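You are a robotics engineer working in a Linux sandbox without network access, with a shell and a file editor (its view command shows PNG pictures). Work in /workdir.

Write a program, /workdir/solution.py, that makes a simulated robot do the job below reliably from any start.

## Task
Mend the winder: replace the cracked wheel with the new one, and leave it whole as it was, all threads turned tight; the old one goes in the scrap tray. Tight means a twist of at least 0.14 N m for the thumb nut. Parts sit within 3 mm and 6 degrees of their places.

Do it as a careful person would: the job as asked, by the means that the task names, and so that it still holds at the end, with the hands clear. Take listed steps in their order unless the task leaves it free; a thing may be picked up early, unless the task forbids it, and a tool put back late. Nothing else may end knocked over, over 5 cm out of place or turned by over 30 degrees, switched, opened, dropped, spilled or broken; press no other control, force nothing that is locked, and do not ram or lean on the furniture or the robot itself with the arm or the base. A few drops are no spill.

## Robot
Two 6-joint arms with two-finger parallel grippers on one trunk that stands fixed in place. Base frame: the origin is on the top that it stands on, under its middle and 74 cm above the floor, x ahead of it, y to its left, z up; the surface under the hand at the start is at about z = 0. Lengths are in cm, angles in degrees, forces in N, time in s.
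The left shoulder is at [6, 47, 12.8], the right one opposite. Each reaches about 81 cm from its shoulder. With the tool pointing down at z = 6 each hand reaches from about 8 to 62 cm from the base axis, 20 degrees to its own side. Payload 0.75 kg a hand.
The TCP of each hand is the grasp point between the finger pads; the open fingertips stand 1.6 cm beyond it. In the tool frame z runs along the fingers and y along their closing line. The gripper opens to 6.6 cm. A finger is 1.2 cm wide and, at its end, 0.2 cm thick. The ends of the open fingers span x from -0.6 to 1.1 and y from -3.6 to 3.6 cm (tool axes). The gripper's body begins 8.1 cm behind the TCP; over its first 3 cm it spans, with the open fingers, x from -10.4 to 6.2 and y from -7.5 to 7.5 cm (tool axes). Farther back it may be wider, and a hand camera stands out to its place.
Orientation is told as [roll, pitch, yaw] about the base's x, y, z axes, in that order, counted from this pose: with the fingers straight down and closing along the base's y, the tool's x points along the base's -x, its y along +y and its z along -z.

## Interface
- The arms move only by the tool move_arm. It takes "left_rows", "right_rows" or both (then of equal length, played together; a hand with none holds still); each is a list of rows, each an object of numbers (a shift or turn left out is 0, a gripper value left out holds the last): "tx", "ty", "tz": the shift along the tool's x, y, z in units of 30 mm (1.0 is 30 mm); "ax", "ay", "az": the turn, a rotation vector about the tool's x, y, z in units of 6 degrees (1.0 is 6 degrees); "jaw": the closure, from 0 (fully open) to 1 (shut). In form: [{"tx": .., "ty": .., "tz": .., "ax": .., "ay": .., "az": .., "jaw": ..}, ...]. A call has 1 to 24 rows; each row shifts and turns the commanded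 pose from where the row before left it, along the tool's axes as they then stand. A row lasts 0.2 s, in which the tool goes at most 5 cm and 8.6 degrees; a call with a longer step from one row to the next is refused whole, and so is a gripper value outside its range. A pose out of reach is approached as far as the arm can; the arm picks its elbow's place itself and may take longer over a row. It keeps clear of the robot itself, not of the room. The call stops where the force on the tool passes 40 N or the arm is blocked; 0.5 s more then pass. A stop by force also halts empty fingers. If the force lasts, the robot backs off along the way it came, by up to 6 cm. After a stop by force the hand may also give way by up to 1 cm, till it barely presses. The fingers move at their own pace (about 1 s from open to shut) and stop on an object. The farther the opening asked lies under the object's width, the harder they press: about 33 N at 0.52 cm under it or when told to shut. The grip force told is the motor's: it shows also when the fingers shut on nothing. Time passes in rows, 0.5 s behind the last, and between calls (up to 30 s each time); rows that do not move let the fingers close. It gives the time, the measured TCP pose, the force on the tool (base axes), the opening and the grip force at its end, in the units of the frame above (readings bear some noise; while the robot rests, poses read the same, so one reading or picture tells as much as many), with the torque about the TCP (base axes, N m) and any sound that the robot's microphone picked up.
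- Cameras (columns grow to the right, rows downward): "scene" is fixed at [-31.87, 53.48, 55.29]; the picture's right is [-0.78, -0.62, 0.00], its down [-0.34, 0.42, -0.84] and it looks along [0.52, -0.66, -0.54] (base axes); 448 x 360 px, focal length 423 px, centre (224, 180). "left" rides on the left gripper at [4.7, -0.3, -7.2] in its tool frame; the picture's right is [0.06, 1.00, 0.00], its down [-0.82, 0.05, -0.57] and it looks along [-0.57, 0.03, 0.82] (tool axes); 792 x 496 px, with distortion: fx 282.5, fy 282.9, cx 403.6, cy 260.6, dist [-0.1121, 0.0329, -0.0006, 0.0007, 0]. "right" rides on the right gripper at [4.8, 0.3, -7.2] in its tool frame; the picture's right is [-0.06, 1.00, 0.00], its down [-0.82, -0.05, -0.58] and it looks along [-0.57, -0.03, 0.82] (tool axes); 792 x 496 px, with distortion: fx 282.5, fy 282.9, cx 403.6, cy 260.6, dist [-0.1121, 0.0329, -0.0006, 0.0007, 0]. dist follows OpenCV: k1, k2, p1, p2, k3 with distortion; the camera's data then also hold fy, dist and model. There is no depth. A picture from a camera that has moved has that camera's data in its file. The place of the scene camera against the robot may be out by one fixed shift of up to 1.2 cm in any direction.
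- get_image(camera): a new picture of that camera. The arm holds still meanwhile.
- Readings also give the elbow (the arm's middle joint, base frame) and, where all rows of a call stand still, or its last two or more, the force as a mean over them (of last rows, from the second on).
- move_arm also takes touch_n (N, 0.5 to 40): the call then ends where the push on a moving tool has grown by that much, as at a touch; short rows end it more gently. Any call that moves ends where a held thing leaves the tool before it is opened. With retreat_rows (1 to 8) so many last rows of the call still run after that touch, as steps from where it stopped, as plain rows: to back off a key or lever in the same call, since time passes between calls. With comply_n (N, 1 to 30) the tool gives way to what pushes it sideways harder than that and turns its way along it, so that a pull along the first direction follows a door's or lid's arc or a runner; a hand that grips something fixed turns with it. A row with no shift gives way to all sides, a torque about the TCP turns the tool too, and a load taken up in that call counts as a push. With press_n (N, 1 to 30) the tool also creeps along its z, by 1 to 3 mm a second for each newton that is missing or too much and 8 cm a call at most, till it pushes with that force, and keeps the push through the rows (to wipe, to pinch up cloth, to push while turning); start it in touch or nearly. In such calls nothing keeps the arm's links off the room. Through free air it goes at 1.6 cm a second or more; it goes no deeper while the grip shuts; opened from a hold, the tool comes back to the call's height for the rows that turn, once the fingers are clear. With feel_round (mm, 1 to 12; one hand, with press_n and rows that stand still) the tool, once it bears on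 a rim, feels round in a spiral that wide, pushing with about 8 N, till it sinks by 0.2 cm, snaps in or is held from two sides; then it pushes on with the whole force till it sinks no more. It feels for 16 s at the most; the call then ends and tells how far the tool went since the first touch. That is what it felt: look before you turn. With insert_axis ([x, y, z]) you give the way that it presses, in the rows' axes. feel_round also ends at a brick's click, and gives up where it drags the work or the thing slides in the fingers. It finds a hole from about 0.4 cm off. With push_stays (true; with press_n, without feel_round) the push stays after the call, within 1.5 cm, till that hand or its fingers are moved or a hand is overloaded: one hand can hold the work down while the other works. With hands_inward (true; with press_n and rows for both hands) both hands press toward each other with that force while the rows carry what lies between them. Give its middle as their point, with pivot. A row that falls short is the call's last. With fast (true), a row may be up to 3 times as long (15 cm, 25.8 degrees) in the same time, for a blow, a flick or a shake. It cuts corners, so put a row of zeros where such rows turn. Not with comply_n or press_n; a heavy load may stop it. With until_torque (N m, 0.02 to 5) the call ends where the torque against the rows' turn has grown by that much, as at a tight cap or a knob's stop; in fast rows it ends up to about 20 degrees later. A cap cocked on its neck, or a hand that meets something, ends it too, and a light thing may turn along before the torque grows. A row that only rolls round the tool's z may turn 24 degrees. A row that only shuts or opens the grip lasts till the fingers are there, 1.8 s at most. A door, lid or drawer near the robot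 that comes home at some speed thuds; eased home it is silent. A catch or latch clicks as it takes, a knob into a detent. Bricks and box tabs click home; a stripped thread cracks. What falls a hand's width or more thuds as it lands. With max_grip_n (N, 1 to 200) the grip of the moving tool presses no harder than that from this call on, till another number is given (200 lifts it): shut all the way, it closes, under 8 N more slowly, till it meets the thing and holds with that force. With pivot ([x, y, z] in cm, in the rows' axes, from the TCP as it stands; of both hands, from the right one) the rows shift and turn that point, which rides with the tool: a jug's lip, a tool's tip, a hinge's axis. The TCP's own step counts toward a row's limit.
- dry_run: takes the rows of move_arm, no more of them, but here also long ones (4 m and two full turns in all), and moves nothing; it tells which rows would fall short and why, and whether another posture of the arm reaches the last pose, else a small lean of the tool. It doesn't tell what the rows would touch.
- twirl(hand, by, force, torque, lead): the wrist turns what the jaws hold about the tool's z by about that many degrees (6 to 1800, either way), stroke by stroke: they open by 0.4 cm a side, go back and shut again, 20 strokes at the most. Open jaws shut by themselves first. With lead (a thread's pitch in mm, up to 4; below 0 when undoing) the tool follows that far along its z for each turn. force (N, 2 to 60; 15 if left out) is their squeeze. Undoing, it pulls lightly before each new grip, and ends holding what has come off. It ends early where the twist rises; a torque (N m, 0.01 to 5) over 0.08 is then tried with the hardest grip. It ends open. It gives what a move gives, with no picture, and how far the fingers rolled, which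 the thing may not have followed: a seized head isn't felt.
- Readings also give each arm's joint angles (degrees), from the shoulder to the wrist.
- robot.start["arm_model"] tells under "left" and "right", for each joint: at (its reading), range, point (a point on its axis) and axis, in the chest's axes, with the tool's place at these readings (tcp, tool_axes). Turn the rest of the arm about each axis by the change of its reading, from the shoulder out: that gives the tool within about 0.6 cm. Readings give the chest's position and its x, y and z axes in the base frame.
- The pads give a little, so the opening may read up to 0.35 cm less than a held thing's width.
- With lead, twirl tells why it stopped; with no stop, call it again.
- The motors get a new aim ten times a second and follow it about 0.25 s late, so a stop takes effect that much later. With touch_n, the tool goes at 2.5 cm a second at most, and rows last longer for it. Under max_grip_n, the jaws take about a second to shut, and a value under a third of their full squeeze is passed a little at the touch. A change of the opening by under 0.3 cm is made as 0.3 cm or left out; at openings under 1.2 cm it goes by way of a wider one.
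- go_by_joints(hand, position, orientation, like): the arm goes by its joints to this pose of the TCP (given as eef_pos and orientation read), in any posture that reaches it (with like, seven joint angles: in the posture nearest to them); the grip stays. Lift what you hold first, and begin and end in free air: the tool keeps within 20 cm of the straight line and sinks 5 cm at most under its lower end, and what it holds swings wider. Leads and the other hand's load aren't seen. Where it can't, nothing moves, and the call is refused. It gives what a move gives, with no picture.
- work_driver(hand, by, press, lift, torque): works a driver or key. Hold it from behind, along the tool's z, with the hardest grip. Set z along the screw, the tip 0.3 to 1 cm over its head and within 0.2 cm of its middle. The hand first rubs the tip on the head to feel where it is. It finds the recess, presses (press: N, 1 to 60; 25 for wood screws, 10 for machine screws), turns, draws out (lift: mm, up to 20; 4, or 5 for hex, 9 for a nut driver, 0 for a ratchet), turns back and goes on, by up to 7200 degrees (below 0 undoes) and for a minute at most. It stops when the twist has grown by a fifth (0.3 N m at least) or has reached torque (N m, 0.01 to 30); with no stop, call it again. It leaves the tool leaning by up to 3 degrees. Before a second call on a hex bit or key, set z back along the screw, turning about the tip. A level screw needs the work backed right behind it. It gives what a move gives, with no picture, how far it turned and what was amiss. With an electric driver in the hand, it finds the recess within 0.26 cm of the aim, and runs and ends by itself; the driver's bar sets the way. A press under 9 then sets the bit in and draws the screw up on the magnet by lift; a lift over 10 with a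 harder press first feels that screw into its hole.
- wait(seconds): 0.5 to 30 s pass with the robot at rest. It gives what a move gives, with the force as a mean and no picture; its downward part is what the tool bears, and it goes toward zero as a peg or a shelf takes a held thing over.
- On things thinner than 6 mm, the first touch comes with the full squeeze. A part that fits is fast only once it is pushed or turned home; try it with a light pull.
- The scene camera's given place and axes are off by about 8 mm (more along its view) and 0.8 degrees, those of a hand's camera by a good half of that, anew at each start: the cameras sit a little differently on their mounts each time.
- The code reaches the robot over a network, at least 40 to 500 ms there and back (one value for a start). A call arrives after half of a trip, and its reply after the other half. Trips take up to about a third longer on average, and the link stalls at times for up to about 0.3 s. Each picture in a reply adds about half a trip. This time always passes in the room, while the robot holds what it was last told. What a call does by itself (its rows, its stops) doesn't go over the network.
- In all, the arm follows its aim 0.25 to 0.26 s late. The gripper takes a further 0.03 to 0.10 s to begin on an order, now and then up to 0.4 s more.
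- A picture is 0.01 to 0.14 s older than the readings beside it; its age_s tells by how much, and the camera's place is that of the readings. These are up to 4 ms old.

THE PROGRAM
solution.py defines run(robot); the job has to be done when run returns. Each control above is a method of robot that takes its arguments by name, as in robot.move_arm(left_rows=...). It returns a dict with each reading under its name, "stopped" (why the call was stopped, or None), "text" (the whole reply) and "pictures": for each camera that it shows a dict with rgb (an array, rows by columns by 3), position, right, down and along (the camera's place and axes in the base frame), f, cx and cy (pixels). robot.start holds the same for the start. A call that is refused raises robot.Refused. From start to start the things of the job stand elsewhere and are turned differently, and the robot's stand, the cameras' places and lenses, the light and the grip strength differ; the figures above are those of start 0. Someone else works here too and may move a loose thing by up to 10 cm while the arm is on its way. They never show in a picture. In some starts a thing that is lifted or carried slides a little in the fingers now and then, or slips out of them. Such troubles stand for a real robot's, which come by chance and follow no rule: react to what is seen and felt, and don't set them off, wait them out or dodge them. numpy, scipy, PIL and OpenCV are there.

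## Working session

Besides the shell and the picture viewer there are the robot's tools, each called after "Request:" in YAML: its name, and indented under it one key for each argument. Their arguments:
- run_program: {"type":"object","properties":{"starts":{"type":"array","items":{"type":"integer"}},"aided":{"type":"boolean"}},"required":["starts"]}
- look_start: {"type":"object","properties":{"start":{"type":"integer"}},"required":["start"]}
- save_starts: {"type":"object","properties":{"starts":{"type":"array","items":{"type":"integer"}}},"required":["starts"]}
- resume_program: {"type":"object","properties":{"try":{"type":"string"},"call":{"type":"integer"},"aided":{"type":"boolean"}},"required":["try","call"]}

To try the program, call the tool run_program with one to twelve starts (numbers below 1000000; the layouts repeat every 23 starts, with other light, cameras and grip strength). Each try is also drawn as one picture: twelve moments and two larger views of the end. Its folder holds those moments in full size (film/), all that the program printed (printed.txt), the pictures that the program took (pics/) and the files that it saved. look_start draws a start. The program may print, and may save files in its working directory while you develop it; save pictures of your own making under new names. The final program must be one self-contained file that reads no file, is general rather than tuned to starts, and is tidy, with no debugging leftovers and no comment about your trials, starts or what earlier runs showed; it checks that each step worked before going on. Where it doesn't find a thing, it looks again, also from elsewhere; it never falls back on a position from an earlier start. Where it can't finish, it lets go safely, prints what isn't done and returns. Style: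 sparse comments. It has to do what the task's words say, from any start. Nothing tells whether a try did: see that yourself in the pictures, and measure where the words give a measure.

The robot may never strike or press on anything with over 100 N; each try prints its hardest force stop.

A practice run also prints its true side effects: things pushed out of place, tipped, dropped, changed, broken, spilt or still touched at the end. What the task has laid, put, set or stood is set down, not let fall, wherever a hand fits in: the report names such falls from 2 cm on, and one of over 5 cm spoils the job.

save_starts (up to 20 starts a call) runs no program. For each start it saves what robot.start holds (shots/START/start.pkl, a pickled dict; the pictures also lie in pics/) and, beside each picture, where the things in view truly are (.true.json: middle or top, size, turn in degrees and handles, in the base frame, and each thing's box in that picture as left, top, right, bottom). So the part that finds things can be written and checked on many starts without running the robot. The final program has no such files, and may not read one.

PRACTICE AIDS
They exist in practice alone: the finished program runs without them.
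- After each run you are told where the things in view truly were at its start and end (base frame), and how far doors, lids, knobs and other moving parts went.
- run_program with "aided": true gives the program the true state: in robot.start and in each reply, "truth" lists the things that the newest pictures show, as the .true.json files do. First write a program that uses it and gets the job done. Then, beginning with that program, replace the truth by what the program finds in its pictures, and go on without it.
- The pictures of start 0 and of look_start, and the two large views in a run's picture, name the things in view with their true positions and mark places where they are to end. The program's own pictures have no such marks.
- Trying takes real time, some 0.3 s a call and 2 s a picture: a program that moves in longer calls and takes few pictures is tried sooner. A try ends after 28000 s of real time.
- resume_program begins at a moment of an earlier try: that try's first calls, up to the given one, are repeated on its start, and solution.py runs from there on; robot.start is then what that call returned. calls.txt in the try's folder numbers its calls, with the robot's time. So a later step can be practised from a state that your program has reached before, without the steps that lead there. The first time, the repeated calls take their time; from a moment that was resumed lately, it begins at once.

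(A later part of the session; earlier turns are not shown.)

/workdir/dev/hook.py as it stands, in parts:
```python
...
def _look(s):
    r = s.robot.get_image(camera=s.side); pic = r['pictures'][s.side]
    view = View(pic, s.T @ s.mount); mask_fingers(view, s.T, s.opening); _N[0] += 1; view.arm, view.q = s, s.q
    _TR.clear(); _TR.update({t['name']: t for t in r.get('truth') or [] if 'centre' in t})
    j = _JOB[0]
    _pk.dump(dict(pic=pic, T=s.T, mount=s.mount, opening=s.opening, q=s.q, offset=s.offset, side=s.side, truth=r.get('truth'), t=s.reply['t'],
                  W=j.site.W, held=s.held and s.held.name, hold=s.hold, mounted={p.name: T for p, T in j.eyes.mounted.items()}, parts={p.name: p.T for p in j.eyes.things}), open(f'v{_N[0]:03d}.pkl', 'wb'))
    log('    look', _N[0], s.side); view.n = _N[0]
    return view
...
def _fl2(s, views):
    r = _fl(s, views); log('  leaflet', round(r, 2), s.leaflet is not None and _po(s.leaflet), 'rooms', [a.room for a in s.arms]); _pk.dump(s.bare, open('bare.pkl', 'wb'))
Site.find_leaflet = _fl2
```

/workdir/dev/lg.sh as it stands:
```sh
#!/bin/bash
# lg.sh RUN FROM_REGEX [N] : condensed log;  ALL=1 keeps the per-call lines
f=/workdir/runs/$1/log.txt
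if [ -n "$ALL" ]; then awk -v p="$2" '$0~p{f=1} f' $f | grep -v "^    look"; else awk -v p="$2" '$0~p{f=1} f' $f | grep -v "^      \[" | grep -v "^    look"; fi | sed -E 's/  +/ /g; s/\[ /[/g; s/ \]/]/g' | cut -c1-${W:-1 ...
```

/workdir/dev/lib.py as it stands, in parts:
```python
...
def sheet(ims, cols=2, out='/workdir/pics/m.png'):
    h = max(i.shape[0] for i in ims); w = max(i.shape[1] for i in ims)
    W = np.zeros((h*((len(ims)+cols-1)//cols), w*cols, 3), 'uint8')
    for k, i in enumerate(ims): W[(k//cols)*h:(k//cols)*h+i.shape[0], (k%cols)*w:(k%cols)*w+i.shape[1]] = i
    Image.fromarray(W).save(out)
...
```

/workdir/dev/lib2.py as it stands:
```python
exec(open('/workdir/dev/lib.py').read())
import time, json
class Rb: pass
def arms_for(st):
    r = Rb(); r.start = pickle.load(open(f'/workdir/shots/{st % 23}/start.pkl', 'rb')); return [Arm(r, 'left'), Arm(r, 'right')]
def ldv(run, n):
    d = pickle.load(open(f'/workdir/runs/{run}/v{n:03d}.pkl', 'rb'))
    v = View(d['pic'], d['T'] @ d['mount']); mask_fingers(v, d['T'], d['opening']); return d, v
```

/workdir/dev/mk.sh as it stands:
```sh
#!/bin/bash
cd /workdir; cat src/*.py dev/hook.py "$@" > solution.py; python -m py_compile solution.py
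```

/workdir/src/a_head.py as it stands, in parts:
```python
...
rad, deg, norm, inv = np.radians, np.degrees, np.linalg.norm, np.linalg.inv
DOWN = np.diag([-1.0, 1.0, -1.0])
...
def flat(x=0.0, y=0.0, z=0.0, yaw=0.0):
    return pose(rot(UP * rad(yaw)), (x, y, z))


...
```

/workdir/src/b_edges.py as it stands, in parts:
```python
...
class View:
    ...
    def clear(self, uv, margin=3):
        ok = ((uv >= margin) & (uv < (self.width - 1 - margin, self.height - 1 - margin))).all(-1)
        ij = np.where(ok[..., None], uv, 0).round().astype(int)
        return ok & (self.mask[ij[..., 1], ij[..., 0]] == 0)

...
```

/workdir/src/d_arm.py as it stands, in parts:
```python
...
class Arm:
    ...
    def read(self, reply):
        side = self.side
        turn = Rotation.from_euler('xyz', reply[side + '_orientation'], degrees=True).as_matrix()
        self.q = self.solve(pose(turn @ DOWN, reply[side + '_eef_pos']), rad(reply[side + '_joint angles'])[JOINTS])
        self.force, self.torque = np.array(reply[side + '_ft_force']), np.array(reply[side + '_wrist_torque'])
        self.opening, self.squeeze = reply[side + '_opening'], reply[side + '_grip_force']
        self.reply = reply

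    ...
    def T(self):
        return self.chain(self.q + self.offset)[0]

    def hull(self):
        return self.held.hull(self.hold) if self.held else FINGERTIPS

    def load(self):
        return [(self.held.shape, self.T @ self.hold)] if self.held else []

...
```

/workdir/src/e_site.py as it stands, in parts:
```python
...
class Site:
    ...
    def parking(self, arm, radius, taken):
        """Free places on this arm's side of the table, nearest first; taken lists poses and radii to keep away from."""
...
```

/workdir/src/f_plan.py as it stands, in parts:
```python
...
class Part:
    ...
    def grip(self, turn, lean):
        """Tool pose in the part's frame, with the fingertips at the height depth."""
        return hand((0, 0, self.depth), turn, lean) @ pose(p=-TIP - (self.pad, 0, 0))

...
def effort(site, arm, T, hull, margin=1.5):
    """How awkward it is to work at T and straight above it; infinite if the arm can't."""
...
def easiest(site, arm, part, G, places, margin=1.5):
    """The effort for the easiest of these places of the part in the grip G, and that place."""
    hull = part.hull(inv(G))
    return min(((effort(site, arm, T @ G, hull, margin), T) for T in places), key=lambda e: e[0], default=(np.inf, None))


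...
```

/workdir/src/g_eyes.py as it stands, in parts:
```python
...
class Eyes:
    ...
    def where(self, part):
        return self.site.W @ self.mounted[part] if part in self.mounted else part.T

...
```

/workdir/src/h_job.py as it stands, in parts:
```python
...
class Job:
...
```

Request:
run_program:
  starts: [2,4,8,9,14,20]
  aided: true

```text
start 2: the program ran to its end; ended at 530 s after 365 calls; force stops 0; side effects: none; picture: runs/021_start2/film.png
truly, at the start (base frame, cm): bobbin winder middle [18.5, -1.8, 3.8], turned -108.0 degrees; new wheel middle [13.3, -30.4, 2.5], turned 159.0 degrees; bearing bridge middle [19.4, 1.1, 4.1], turned -108.0 degrees; crank middle [19.6, 1.6, 7.2], turned -108.0 degrees; thumb nut middle [19.4, 1.1, 7.0], turned -108.0 degrees; cracked wheel middle [19.4, 1.1, 3.5], turned -108.0 degrees; scrap tray top [17.1, 20.5, 0.4], turned -106.0 degrees; winder leaflet middle [42.8, -3.5, 13.3], turned -90.0 degrees; scrap tray middle [17.1, 20.5, 1.3], turned -106.0 degrees; spare wheel board middle [18.5, -31.2, 1.0], turned -106.0 degrees
truly, at the end (base frame, cm): bobbin winder middle [18.5, -1.6, 3.8], turned -108.0 degrees; new wheel middle [19.4, 1.2, 3.5], turned 126.0 degrees; bearing bridge middle [19.4, 1.3, 4.1], turned -108.0 degrees; crank middle [19.5, 1.7, 7.2], turned -108.0 degrees; thumb nut middle [19.4, 1.2, 7.0], turned -16.0 degrees; cracked wheel middle [17.2, 20.8, 2.1], turned -104.0 degrees; scrap tray top [17.1, 20.5, 0.4], turned -106.0 degrees; spare wheel board middle [18.5, -31.2, 1.0], turned -106.0 degrees; scrap tray middle [17.1, 20.5, 1.3], turned -106.0 degrees; winder leaflet middle [42.8, -3.5, 13.3], turned -90.0 degrees
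The winder is mended and the cracked wheel is in the scrap tray.

start 4: the program ran to its end; ended at 459 s after 274 calls; force stops 0; side effects: none; picture: runs/021_start4/film.png
truly, at the start (base frame, cm): bobbin winder middle [13.0, 0.2, 3.8], turned -86.0 degrees; new wheel middle [15.0, -24.4, 2.5], turned 163.0 degrees; bearing bridge middle [12.8, 3.2, 4.1], turned -86.0 degrees; crank middle [12.8, 3.7, 7.2], turned -86.0 degrees; thumb nut middle [12.8, 3.2, 7.0], turned -86.0 degrees; cracked wheel middle [12.8, 3.2, 3.5], turned -86.0 degrees; scrap tray top [17.9, 27.9, 0.4], turned -121.0 degrees; winder leaflet middle [43.4, -4.6, 13.3], turned -85.0 degrees; scrap tray middle [17.9, 27.9, 1.3], turned -121.0 degrees; spare wheel board middle [19.5, -22.8, 1.0], turned -102.0 degrees
truly, at the end (base frame, cm): bobbin winder middle [13.0, 0.5, 3.8], turned -86.0 degrees; new wheel middle [15.0, -24.4, 2.5], turned 163.0 degrees; bearing bridge middle [12.8, 3.5, 4.1], turned -86.0 degrees; crank middle [12.8, 4.0, 7.2], turned -78.0 degrees; thumb nut middle [17.0, 15.5, 0.8], turned -111.0 degrees; cracked wheel middle [12.8, 3.5, 3.5], turned -86.0 degrees; scrap tray top [17.9, 27.9, 0.4], turned -121.0 degrees; scrap tray middle [17.9, 27.9, 1.3], turned -121.0 degrees; spare wheel board middle [19.5, -22.8, 1.0], turned -102.0 degrees; winder leaflet middle [43.4, -4.6, 13.3], turned -85.0 degrees
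Trying again: no arm can take the crank
Trying again: no arm can take the crank
Trying again: no arm can take the crank
Trying again: no arm can take the crank
Trying again: no arm can take the crank
Trying again: no arm can take the crank
Not done: the crank could not be brought to its place

start 8: the program ran to its end; ended at 220 s after 151 calls; force stops 0; side effects: none; picture: runs/021_start8/film.png
truly, at the start (base frame, cm): bobbin winder middle [19.2, -1.9, 3.8], turned -92.0 degrees; new wheel middle [16.8, -27.9, 2.5], turned 121.0 degrees; bearing bridge middle [19.3, 1.1, 4.1], turned -92.0 degrees; crank middle [19.3, 1.6, 7.2], turned -92.0 degrees; thumb nut middle [19.3, 1.1, 7.0], turned -92.0 degrees; cracked wheel middle [19.3, 1.1, 3.5], turned -92.0 degrees; scrap tray top [8.6, 21.7, 0.4], turned -95.0 degrees; winder leaflet middle [40.8, 2.6, 13.3], turned -93.0 degrees; spare wheel board middle [17.1, -21.8, 1.0], turned -64.0 degrees; scrap tray middle [8.6, 21.7, 1.3], turned -95.0 degrees
truly, at the end (base frame, cm): bobbin winder middle [19.2, -1.8, 3.8], turned -92.0 degrees; new wheel middle [16.8, -27.9, 2.5], turned 121.0 degrees; bearing bridge middle [19.3, 1.2, 4.1], turned -92.0 degrees; crank middle [19.3, 1.7, 7.2], turned -92.0 degrees; thumb nut middle [19.3, 1.2, 7.7], turned 92.0 degrees; cracked wheel middle [19.3, 1.2, 3.5], turned -92.0 degrees; scrap tray top [8.6, 21.7, 0.4], turned -95.0 degrees; spare wheel board middle [17.1, -21.8, 1.0], turned -64.0 degrees; winder leaflet middle [40.8, 2.6, 13.3], turned -93.0 degrees; scrap tray middle [8.6, 21.7, 1.3], turned -95.0 degrees
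Trying again: the thumb nut slipped out
Trying again: the thumb nut is not where it was
Trying again: the fingers met something over the thumb nut
Trying again: the thumb nut is not where it was
Trying again: the fingers met something over the thumb nut
Trying again: the thumb nut is not where it was
Not done: the thumb nut could not be brought to its place

start 9: the program ran to its end; ended at 331 s after 202 calls; force stops 0; side effects: none; picture: runs/021_start9/film.png
truly, at the start (base frame, cm): bobbin winder middle [15.2, -2.6, 3.8], turned 105.0 degrees; new wheel middle [0.2, 26.0, 2.4], turned -1.0 degrees; bearing bridge middle [16.0, -5.5, 4.1], turned 105.0 degrees; crank middle [16.1, -6.0, 7.2], turned 105.0 degrees; thumb nut middle [16.0, -5.5, 7.0], turned 105.0 degrees; cracked wheel middle [16.0, -5.5, 3.5], turned 105.0 degrees; scrap tray top [6.1, -24.5, 0.4], turned 71.0 degrees; spare wheel board middle [6.0, 20.8, 1.0], turned 84.0 degrees; scrap tray middle [6.1, -24.5, 1.3], turned 71.0 degrees
truly, at the end (base frame, cm): bobbin winder middle [15.2, -2.6, 3.8], turned 105.0 degrees; new wheel middle [0.2, 26.0, 2.4], turned -1.0 degrees; bearing bridge middle [16.0, -5.5, 4.1], turned 105.0 degrees; crank middle [16.1, -6.1, 7.2], turned 104.0 degrees; thumb nut middle [16.0, -5.5, 7.7], turned -157.0 degrees; cracked wheel middle [16.0, -5.5, 3.5], turned 105.0 degrees; scrap tray top [6.1, -24.5, 0.4], turned 71.0 degrees; spare wheel board middle [6.0, 20.8, 1.0], turned 84.0 degrees; winder leaflet middle [-19.4, -3.2, 13.3], turned 94.0 degrees; scrap tray middle [6.1, -24.5, 1.3], turned 71.0 degrees
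Trying again: the thumb nut slipped out
Trying again: the fingers met something over the thumb nut
Trying again: the fingers met something over the thumb nut
Trying again: the fingers met something over the thumb nut
Trying again: the fingers met something over the thumb nut
Trying again: the fingers met something over the thumb nut
Not done: the thumb nut could not be brought to its place

start 14: the program ran to its end; ended at 196 s after 135 calls; force stops 0; side effects: none; picture: runs/021_start14/film.png
truly, at the start (base frame, cm): bobbin winder middle [21.7, 4.4, 3.8], turned -86.0 degrees; new wheel middle [18.6, -16.7, 2.4], turned 118.0 degrees; bearing bridge middle [21.5, 7.4, 4.1], turned -86.0 degrees; crank middle [21.4, 7.9, 7.2], turned -86.0 degrees; thumb nut middle [21.5, 7.4, 7.0], turned -86.0 degrees; cracked wheel middle [21.5, 7.4, 3.5], turned -86.0 degrees; scrap tray top [15.0, 25.0, 0.4], turned -61.0 degrees; winder leaflet middle [45.0, -0.5, 13.3], turned -79.0 degrees; scrap tray middle [15.0, 25.0, 1.3], turned -61.0 degrees; spare wheel board middle [17.1, -23.2, 1.0], turned -109.0 degrees
truly, at the end (base frame, cm): bobbin winder middle [21.7, 4.4, 3.8], turned -86.0 degrees; new wheel middle [18.6, -16.7, 2.4], turned 118.0 degrees; bearing bridge middle [21.5, 7.4, 4.1], turned -86.0 degrees; crank middle [41.2, 33.3, 1.9], turned -1.0 degrees; thumb nut middle [29.2, 33.8, 0.8], turned -42.0 degrees; cracked wheel middle [21.5, 7.4, 3.5], turned -86.0 degrees; scrap tray top [15.0, 25.0, 0.4], turned -61.0 degrees; spare wheel board middle [17.1, -23.2, 1.0], turned -109.0 degrees; scrap tray middle [15.0, 25.0, 1.3], turned -61.0 degrees; winder leaflet middle [45.0, -0.5, 13.3], turned -79.0 degrees
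Trying again: no arm can take the bearing bridge
Trying again: no arm can take the bearing bridge
Trying again: no arm can take the bearing bridge
Trying again: no arm can take the bearing bridge
Trying again: no arm can take the bearing bridge
Trying again: no arm can take the bearing bridge
Not done: the bearing bridge could not be brought to its place

start 20: the program ran to its end; ended at 496 s after 309 calls; force stops 0; side effects: none; picture: runs/021_start20/film.png
truly, at the start (base frame, cm): bobbin winder middle [15.7, -3.1, 3.8], turned -68.0 degrees; new wheel middle [13.7, -31.9, 2.5], turned 44.0 degrees; bearing bridge middle [14.6, -0.3, 4.1], turned -68.0 degrees; crank middle [14.4, 0.1, 7.2], turned -68.0 degrees; thumb nut middle [14.6, -0.3, 7.0], turned -68.0 degrees; cracked wheel middle [14.6, -0.3, 3.5], turned -68.0 degrees; scrap tray top [12.3, 22.4, 0.4], turned -108.0 degrees; winder leaflet middle [40.8, -2.2, 13.3], turned -81.0 degrees; spare wheel board middle [17.2, -25.7, 1.0], turned -72.0 degrees; scrap tray middle [12.3, 22.4, 1.3], turned -108.0 degrees
truly, at the end (base frame, cm): bobbin winder middle [15.7, -3.1, 3.8], turned -68.0 degrees; new wheel middle [13.7, -31.9, 2.5], turned 44.0 degrees; bearing bridge middle [14.6, -0.2, 4.1], turned -68.0 degrees; crank middle [30.9, -35.5, 1.9], turned -31.0 degrees; thumb nut middle [27.0, 30.7, 0.8], turned -29.0 degrees; cracked wheel middle [14.6, -0.3, 3.5], turned -68.0 degrees; scrap tray top [12.3, 22.4, 0.4], turned -108.0 degrees; spare wheel board middle [17.2, -25.7, 1.0], turned -72.0 degrees; scrap tray middle [12.3, 22.4, 1.3], turned -108.0 degrees; winder leaflet middle [40.8, -2.2, 13.3], turned -81.0 degrees; folded teal t-shirt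 middle [30.6, 72.6, 3.0], turned -89.0 degrees; folded teal t-shirt middle [31.2, 73.1, 1.0], turned -91.0 degrees
Trying again: the bearing bridge slipped out
Trying again: the cracked wheel is not where it was
Trying again: the cracked wheel is not where it was
Trying again: the cracked wheel is not found
Trying again: the cracked wheel is not where it was
Trying again: the cracked wheel is not where it was
Trying again: the cracked wheel is not found
Not done: the cracked wheel could not be brought to its place
```

```bash
cd /workdir; grep -h leaflet runs/021*/log.txt | cut -c1-140; echo; dev/lg.sh 021_start2 "^PUT_ON thumb" 200 | grep -v winder | cut -c1-130; tail -5 runs/021_start2/printed.txt
```

```text
  leaflet 0.86 [46.42 -1.    0.  ] [  0.   0. -81.] rooms [np.float64(10.0), np.float64(8.5)]
  leaflet 1.0 [42.75 -3.    0.  ] [  0.   0. -90.] rooms [np.float64(4.5), np.float64(14.0)]
  leaflet 1.03 [40.55 -1.    0.  ] [  0.   0. -81.] rooms [4.0, np.float64(5.5)]
  leaflet 0.91 [41.53 -3.    0.  ] [  0.   0. -90.] rooms [np.float64(8.5), np.float64(7.25)]
  leaflet 0.96 [41.51  2.    0.  ] [  0.   0. -90.] rooms [np.float64(8.5), np.float64(9.0)]
  leaflet 0.6 False rooms [np.float64(8.5), np.float64(10.0)]

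PUT_ON thumb nut t=380
 strokes left [0. -228. 52.] 0.3s
 CLOSE_IN left thumb nut t=380
 refit thumb nut 0.84/55 True [29.08 33.12 -0.28] [0.9 4.2 -164.9] TRUE [28.4 32.8 0.] yaw -67 tilt 0
 refit thumb nut 0.85/56 True [29.06 33.04 -0.28] [1.5 3.9 -165.1] TRUE [28.4 32.8 0.] yaw -67 tilt 0
 lower left 1.9 10.0 touched False dz -0.00 
 TAKE left thumb nut t=395
 in_hand 0.96/51 hold [-0.01 -0.01 1.88] [-0.3 -0.6 165.5] at [29.04 33.53 6.06] [1.3 2.8 -165.5] TRUE [28.4 33.2 6.2] yaw -67 til
 THREAD left 7.5 t=397
 in_hand 0.95/50 hold [0.03 -0.01 1.84] [0.1 -1.8 165.5] at [20.79 11.37 13.81] [-0.4 -0.2 -113.3] TRUE [20.2 10.9 13.8] yaw -15 t
 in_hand 0.95/50 hold [0.02 -0.01 1.85] [0.3 -1.5 165.5] at w[-0.24 0.18 9.91] [-0.5 0.9 -5.3] TRUEw [-0.16 0.02 10.] yaw 93 tilt 
 OFFER left t=402
 in_hand 0.93/49 hold [0.02 -0.01 1.85] [0.4 -1.4 165.5] at w[-0.12 -0.02 8.26] [-0.1 0.4 -5.6] TRUEw [-0.01 -0.14 8.3] yaw 93 til
 in_hand 0.91/48 hold [0.03 -0. 1.83] [0.6 -1.6 165.5] at w[0.01 -0.06 8.2] [-0.3 -0.2 -5.6] TRUEw [0.12 -0.2 8.2] yaw 93 tilt 2
 in_hand 0.95/49 hold [0.02 -0.01 1.84] [0.6 -1.5 165.5] at w[-0.03 0.01 8.16] [-0.1 0. -5.3] TRUEw [0.06 -0.01 8.2] yaw 93 tilt 2
 lower left 9.3 7.0 touched True dz 1.45 w[-0.11 0.06 6.95] [0.1 0. -5.4]
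 swing left 0.0 51.9 -228.1 1.0 twist 0.08
 swing left 0.0 -228.1 51.9 0.0 twist 0.07
 swing left 0.0 51.9 26.9 0.0 twist 0.07
 swing left 0.0 26.9 51.9 0.0 twist 0.09
 refit thumb nut 0.76/50 True w[-0.06 0.04 6.95] [0.3 0.8 -5.3] TRUEw [-0.04 -0.04 6.9] yaw 174 tilt 0
 swing left 0.0 51.9 -228.1 1.0 twist 0.12
 swing left 0.0 -228.1 51.9 0.0 twist 0.05
 refit thumb nut 0.84/55 True w[-0.05 0.03 6.88] [0.5 1. -5.4] TRUEw [-0.04 -0.04 6.9] yaw -105 tilt 0
 swing left 0.0 51.9 -228.1 1.0 twist 0.10
 swing left 0.0 -228.1 51.9 0.0 twist 0.09
 refit thumb nut 0.82/54 True w[-0.05 0.02 6.78] [0.5 1. -5.4] TRUEw [-0.04 -0.04 6.8] yaw -24 tilt 0
 swing left 0.0 51.9 -228.1 1.0 twist 0.08
 swing left 0.0 -228.1 51.9 0.0 twist 0.07
 refit thumb nut 0.86/56 True w[-0.04 0.04 6.71] [0.7 1.1 -5.4] TRUEw [-0.04 -0.04 6.7] yaw 55 tilt 0
 swing left 0.0 51.9 -228.1 1.0 twist 0.08
 swing left 0.0 -228.1 51.9 0.0 twist 0.08
 refit thumb nut 0.74/48 True w[-0.03 0.03 6.61] [0.7 1.1 -5.4] TRUEw [-0.04 -0.04 6.6] yaw 136 tilt 0
 swing left 0.0 51.9 -228.1 1.0 twist 0.11
 swing left 0.0 -228.1 51.9 0.0 twist 0.08
 refit thumb nut 0.78/50 True w[-0.03 0.02 6.49] [0.5 0.9 -5.4] TRUEw [-0.04 -0.04 6.5] yaw -144 tilt 0
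 swing left 0.0 51.9 -228.1 1.0 twist 0.12
 swing left 0.0 -228.1 51.9 0.0 twist 0.02
 refit thumb nut 0.75/49 True w[-0.02 0.01 6.43] [0.4 0.4 -5.4] TRUEw [0.06 -0.01 6.4] yaw -63 tilt 0
 swing left 0.0 51.9 -228.1 1.0 twist 0.28
 swing left 0.0 -228.1 51.9 0.0 twist 0.05
 refit thumb nut 0.85/55 True w[0. -0.01 6.38] [0. 0.4 -5.3] TRUEw [0.06 -0.01 6.3] yaw 93 tilt 0
 swing left 0.0 51.9 26.9 1.0 twist 0.36
 swing left 0.0 26.9 51.9 0.0 twist 0.09
 refit thumb nut 0.88/58 True w[-0. -0. 6.38] [-0.1 0.1 -5.3] TRUEw [0.06 -0.01 6.3] yaw 92 tilt 0
 swing left 0.0 51.9 26.9 1.0 twist 0.34
 refit thumb nut 0.79/51 True w[0.03 -0.03 6.48] [0.2 0.3 -5.3] TRUEw [0.06 -0.01 6.3] yaw 92 tilt 0
achieve thumb nut 0.79/51 DONE
The winder is mended and the cracked wheel is in the scrap tray.
```

```bash
cd /workdir; for s in 8 9 20; do echo == $s; grep -m1 -B9 -A8 '!! MISS' runs/021_start$s/log.txt | sed -E 's/  +/ /g' | cut -c1-200; done
```

```text
== 8
 [132] l [19.51 0.85 8.94] [ -0.2 -0.1 130.7] F [-2.3 10.4 -1.8] Mz -0.01 op 4.22 0.2 
 [133] l [19.46 0.58 9.07] [ 0.2 0.1 131. ] F [-3.2 8. 0. ] Mz -0.1 op 4.22 0.1 
 [134] l [19.58 0.72 8.87] [ -0.2 0.2 131.3] F [ 3.3 -11.7 0.5] Mz -0.08 op 4.22 0.1 
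 [136] l [19.4 0.81 8.85] [ -0.2 0. 131.4] F [ 1. -5.9 0.6] Mz 0.08 op 2.77 12.4 
 [139] l [19.52 0.78 8.92] [-0.3 0. 50.9] F [ 1.4 -8. -2.4] Mz -0.16 op 2.77 12.8 
 swing left 0.0 -228.8 51.2 1.0 twist 0.16
 [140] l [19.56 0.83 9.22] [ 0. -0.1 51.1] F [ -0.4 2.7 -12.3] Mz 0.12 op 2.81 13.9 
 TAKE left thumb nut t=140
 [142] l [19.64 0.73 12.64] [ 0. 0.2 51.2] F [-0.3 0.1 -0.4] Mz 0.0 op 0.0 0.0 stopped in row 4 (left hand): the held thing left the tool; the comman
!! MISS in take : the thumb nut slipped out
RECOVER t=142
 [144] l [19.63 0.65 12.62] [-0.2 0.4 51.3] F [ 2.7 -6.9 2. ] Mz 0.03 op 4.22 0.1 
FIND thumb nut t=144
 [146] l [23.07 0.86 21.66] [ 0.6 0.1 -0. ] F [-5.7 12.7 -5. ] Mz 0.09 op 4.22 0.1 
 look 18 left
 search thumb nut 20.0 0.50/18 0.59/40 0.00/0 0.46/31 0.49/33 False TRUEw [-0. -0. 7.] yaw -176 tilt 0
 [148] l [18.98 0.08 23.86] [ 0.5 10. -0.2] F [-5. 14.6 -7.3] Mz -0.1 op 4.22 0.1 
 look 19 left
== 9
 winder 1.00/95 True [ 16.15 -5.6 104.77] [ 0.2 -0.2 0.2 -0.5 -0.9 -0.4] TRUE [15.98 -5.5 ] 105.0
 refit thumb nut 0.86/55 True w[-0.05 0.04 6.95] [ 1.9 1.1 -0. ] TRUEw [-0.01 -0.02 6.9 ] yaw -35 tilt 0
 [253] r [16.24 -5.84 8.89] [ 0.4 8.9 -83.3] F [ 0.8 1. -1.8] Mz 0.09 op 4.22 0.0 
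 [254] r [16.2 -5.92 8.91] [ 0.4 8.6 -83.3] F [-0.1 -5.3 -0.1] Mz 0.02 op 2.74 12.5 
 [259] r [16.38 -5.26 8.97] [-0.1 9.3 56.6] F [-2.4 -6.7 4.1] Mz -0.12 op 2.74 12.3 
 swing right 9.0 -83.3 56.7 1.0 twist 0.12
 [260] r [16.35 -5.3 9.27] [-0.2 9.6 56.7] F [ -2.6 -7.6 -13. ] Mz 0.03 op 2.77 13.4 
 TAKE right thumb nut t=260
 [262] r [16.36 -5.1 12.51] [-0.2 9.9 56.6] F [0.4 1. 0.7] Mz 0.0 op 0.04 0.0 stopped in row 4 (right hand): the held thing left the tool; the comma
!! MISS in take : the thumb nut slipped out
RECOVER t=262
 [263] r [16.39 -5.08 12.42] [-0.2 9.7 56.6] F [ 0.4 3.5 -0.1] Mz 0.03 op 4.18 0.1 
FIND thumb nut t=263
 [266] r [19.86 -5.94 23.86] [-0.2 10.1 0. ] F [-0.1 -0.1 -4.2] Mz 0.06 op 4.18 0.1 
 look 26 right
 search thumb nut 20.0 0.60/40 0.00/0 0.43/16 0.45/30 0.00/0 True [9.96 3.14 0.1 ] [ -0.8 0.9 104.6] TRUEw [-0.01 -0.02 7. ] yaw 98 tilt 0
TAKE_OFF thumb nut t=266
 plan thumb nut ('left', array([-1. , 20.2, 14.2])) 0.4s
== 20
 [357] l [13.99 -0.05 8.13] [-0.6 8. 21. ] F [ 2. -5.6 1.3] Mz -0.09 op 5.63 0.1 
 [358] l [13.85 0.35 7.89] [ 0.3 7.6 21. ] F [ 0.9 -2.4 0.2] Mz -0.01 op 5.63 0.0 
 [360] l [13.81 0.11 5.03] [-0.1 8. 21. ] F [ 0. -2.1 3.9] Mz 0.04 op 5.63 0.1 
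 lower left 5.5 10.0 touched False dz -0.26 
 [361] l [13.85 0.32 5.04] [ 0.3 7.7 20.9] F [ 0.8 -0.4 -2.8] Mz -0.05 op 5.63 0.0 
 [362] l [13.82 0.22 5.16] [ 0.2 7.9 21. ] F [-0.8 1.7 -3.9] Mz 0.07 op 5.63 0.1 
 [363] l [13.79 0.16 5.28] [ 0.1 8. 21. ] F [-0.4 0.3 -0.1] Mz 0.08 op 4.13 22.7 
 TAKE left bearing bridge t=363
 [366] l [13.84 0.25 10.78] [ 0.3 7.6 21.2] F [-0.6 0.8 -0.8] Mz 0.0 op 0.0 0.1 stopped in row 6 (left hand): the held thing left the tool; the comman
!! MISS in take : the bearing bridge slipped out
RECOVER t=366
 [367] l [13.78 0.16 10.79] [ 0.1 7.9 21.2] F [-0.7 1. 1.1] Mz 0.04 op 4.2 0.1 
 [368] l [13.74 0.32 11.48] [ 0.7 7.8 21.3] F [ 0.2 1. -5. ] Mz -0.07 op 4.2 0.0 
FIND bearing bridge t=368
 [369] l [16.74 0.6 23.91] [-0.1 10.4 0. ] F [-4.4 12.7 -6.2] Mz 0.08 op 4.2 0.0 
 look 40 left
 search bearing bridge 20.0 0.45/26 0.33/38 0.44/40 0.21/24 0.39/45 False TRUEw [-0.1 0.07 3.6 ] yaw 0 tilt 0
 [372] l [19.33 0.17 23.96] [-0.1 9.9 0.3] F [-6.7 15.2 -7.8] Mz 0.06 op 4.2 0.2 
```

```bash
cd /workdir; python - <<'E'
s=open('dev/hook.py').read()
s=s.replace("W=j.site.W, held=", "W=j.site.W, leaflet=j.site.leaflet, cov=j.site.cov, wood={a.side: w for a, w in j.site.wood.items()}, arms=[(a.q, a.offset, a.mount, a.room) for a in j.arms], seen=[p.name for p in j.eyes.things if p.seen], held=")
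s=s.replace("[a.room for a in s.arms]", "[float(a.room) for a in s.arms]")
open('dev/hook.py','w').write(s)
E
cat >> dev/lib2.py <<'E'
def po(T): return f"{T[:3, 3].round(2)} {Rotation.from_matrix(T[:3, :3]).as_euler('xyz', degrees=True).round(1)}"
def ori(T): return Rotation.from_matrix(T[:3, :3] @ DOWN).as_euler('xyz', degrees=True).round(1)
def last(run): return len(glob.glob(f'/workdir/runs/{run}/v*.pkl'))
def restore(run, n):
    st = int(run.split('start')[1]); r = Rb(); r.start = pickle.load(open(f'/workdir/shots/{st % 23}/start.pkl', 'rb')); j = Job(r)
    d, v = ldv(run, n); s = j.site; s.W, s.leaflet = d['W'], d.get('leaflet'); s.bare = pickle.load(open(f'/workdir/runs/{run}/bare.pkl', 'rb'))
    if 'cov' in d: s.cov = d['cov']
    for a, x in zip(j.arms, d.get('arms', [])): a.q, a.offset, a.mount, a.room = x; s.last[a] = a.q; s.wood[a] = d['wood'].get(a.side)
    a = j.arms[d['side'] == 'right']; a.q, a.offset, a.mount, a.opening = d['q'], d['offset'], d['mount'], d['opening']; v.arm, v.q = a, a.q
    j.eyes.mounted.clear()
    for p in j.eyes.things:
        p.T = d['parts'][p.name]; p.seen = p.name in d['seen'] if 'seen' in d else True
        if p.name in d['mounted']: j.eyes.mounted[p] = d['mounted'][p.name]
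        if p.name == d['held']: a.held, a.hold = p, d['hold']
    return j, v, d
E
cat > /tmp/a.py <<'E'
exec(open('/workdir/dev/lib2.py').read())
ims=[]
for run, leaf, rooms, name in (('021_start4', flat(41.5,-3,0,-90), (8.5,7.25), 'crank'), ('021_start14', flat(46.4,-1,0,-81), (10,8.5), 'bridge')):
    j, v, d = restore(run, last(run)); j.site.leaflet = leaf; part = getattr(j, name)
    for a, r in zip(j.arms, rooms):
        a.room = r; P = j.parking(a, part); print(run, a.side, deg(a.offset).round(1), [T[:2,3] for T in P[::24]], po(j.eyes.where(part)))
        for lean in (0, 12, 18, 25, 33):
            print(lean, [round(float(effort(j.site, a, j.eyes.where(part) @ part.grip(t, lean), part.hull(inv(part.grip(t, lean))))),1) for t in part.turns], [round(float(easiest(j.site, a, part, part.grip(t, lean), P)[0]),1) for t in part.turns[:2]])
for r in sorted(glob.glob('/workdir/runs/021*')): ims.append(np.dstack([pickle.load(open(r+'/bare.pkl','rb'))[::-1, ::-1].astype('uint8') * 200 + 20] * 3))
sheet([cv2.resize(np.pad(i, ((3,3),(3,3),(0,0)), constant_values=128), None, fx=1.6, fy=1.6) for i in ims], 3)
E
python /tmp/a.py; dev/lg.sh 021_start4 "^TAKE_OFF thumb" 400 | grep -E "strokes|refit" | awk 'NR%3==1' | cut -c1-120
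```

```text
021_start4 left [-0.1  0.2 -0.9  0.2  2.8 -5.6] [array([37.5, 31.5]), array([37. , 34.5]), array([40.5, 31.5])] [12.16  3.09  5.3 ] [  0.    0.  -84.6]
0 [inf, inf, inf, inf, inf, inf, inf, inf, inf, inf] [0.0, 0.1]
12 [inf, inf, inf, inf, inf, inf, inf, inf, inf, inf] [0.0, 0.1]
18 [inf, inf, inf, inf, inf, inf, inf, inf, inf, inf] [0.3, 0.4]
25 [inf, inf, inf, inf, inf, inf, inf, inf, inf, inf] [5.2, 5.3]
33 [inf, inf, inf, inf, inf, inf, inf, inf, 2.1, inf] [inf, inf]
021_start4 right [0. 0. 0. 0. 0. 0.] [array([ 30.5, -35. ]), array([ 34.5, -35.5]), array([ 27.5, -36.5])] [12.16  3.09  5.3 ] [  0.    0.  -84.6]
0 [inf, inf, inf, inf, inf, inf, inf, inf, inf, inf] [0.0, 0.1]
12 [inf, inf, inf, inf, inf, inf, inf, inf, inf, inf] [0.0, 0.1]
18 [inf, inf, inf, inf, inf, inf, inf, inf, inf, inf] [0.3, 0.4]
25 [inf, inf, inf, inf, inf, inf, inf, inf, inf, inf] [5.2, 5.3]
33 [inf, inf, inf, inf, inf, inf, inf, inf, inf, inf] [inf, inf]
021_start14 left [ 0.  -0.5  1.   0.9  1.   6.7] [array([47.5, 46. ])] [20.7   7.59  3.6 ] [  0.    0.  -85.2]
0 [0.1, 5.3] [0.0, 0.0]
12 [0.1, inf] [0.0, 0.0]
18 [0.1, inf] [0.5, 0.5]
25 [4.3, inf] [5.4, 5.4]
33 [inf, inf] [inf, inf]
021_start14 right [0. 0. 0. 0. 0. 0.] [array([ 35.5, -33. ]), array([ 31. , -34.5]), array([ 38.5, -34. ])] [20.7   7.59  3.6 ] [  0.    0.  -85.2]
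0 [inf, inf] [0.0, 0.0]
12 [inf, inf] [0.0, 0.0]
18 [inf, inf] [0.5, 0.5]
25 [inf, inf] [5.4, 5.4]
33 [inf, inf] [inf, inf]
 strokes left [21. -18. 47.] 0.2s
 refit thumb nut 0.93/50 True w[-0. -0.01 6.37] [0.2 -0.1 -0.] TRUEw [-0.01 0.01 6.3] yaw -0 tilt 0
 refit thumb nut 0.94/51 True w[0. -0. 6.39] [-0.2 -0.4 -0.] TRUEw [-0.01 0.01 6.3] yaw 103 tilt 0
 refit thumb nut 0.94/51 True w[0.01 -0.01 6.45] [-0.3 -0.8 -0.] TRUEw [-0.01 0.01 6.4] yaw -63 tilt 0
 refit thumb nut 0.91/49 True w[0.03 -0.01 6.54] [-0.6 -0.9 -0.1] TRUEw [-0.01 0.01 6.5] yaw 132 tilt 0
 refit thumb nut 0.93/50 True w[0.03 -0.02 6.59] [-0.7 -1.2 -0.] TRUEw [-0.01 0.01 6.5] yaw -35 tilt 0
 refit thumb nut 0.91/49 True w[0.04 -0.03 6.69] [-0.8 -1.4 -0.] TRUEw [-0.01 0.01 6.6] yaw 159 tilt 0
 refit thumb nut 0.98/53 True w[0.04 -0.02 6.73] [-0.9 -1.8 -0.] TRUEw [-0.01 0.01 6.7] yaw -7 tilt 0
 refit thumb nut 0.94/51 True w[0.05 -0.04 6.81] [-0.9 -1.9 -0.] TRUEw [-0.01 0.01 6.7] yaw -175 tilt 0
 refit thumb nut 0.94/51 True w[0.05 -0.03 6.89] [-0.9 -2.3 0.1] TRUEw [-0.01 0.01 6.8] yaw 23 tilt 0
 refit thumb nut 0.93/50 True w[0.06 -0.04 6.95] [-0.9 -2.5 0.1] TRUEw [-0.01 0.01 6.9] yaw -142 tilt 0
 refit thumb nut 0.94/51 True w[0.03 -0.03 7.01] [-1. -2.8 0.1] TRUEw [-0.01 0.01 6.9] yaw 52 tilt 0
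 refit thumb nut 0.94/51 True w[0.04 -0.04 7.08] [-0.9 -2.9 0.1] TRUEw [-0.01 0.01 7.] yaw -107 tilt 0
```

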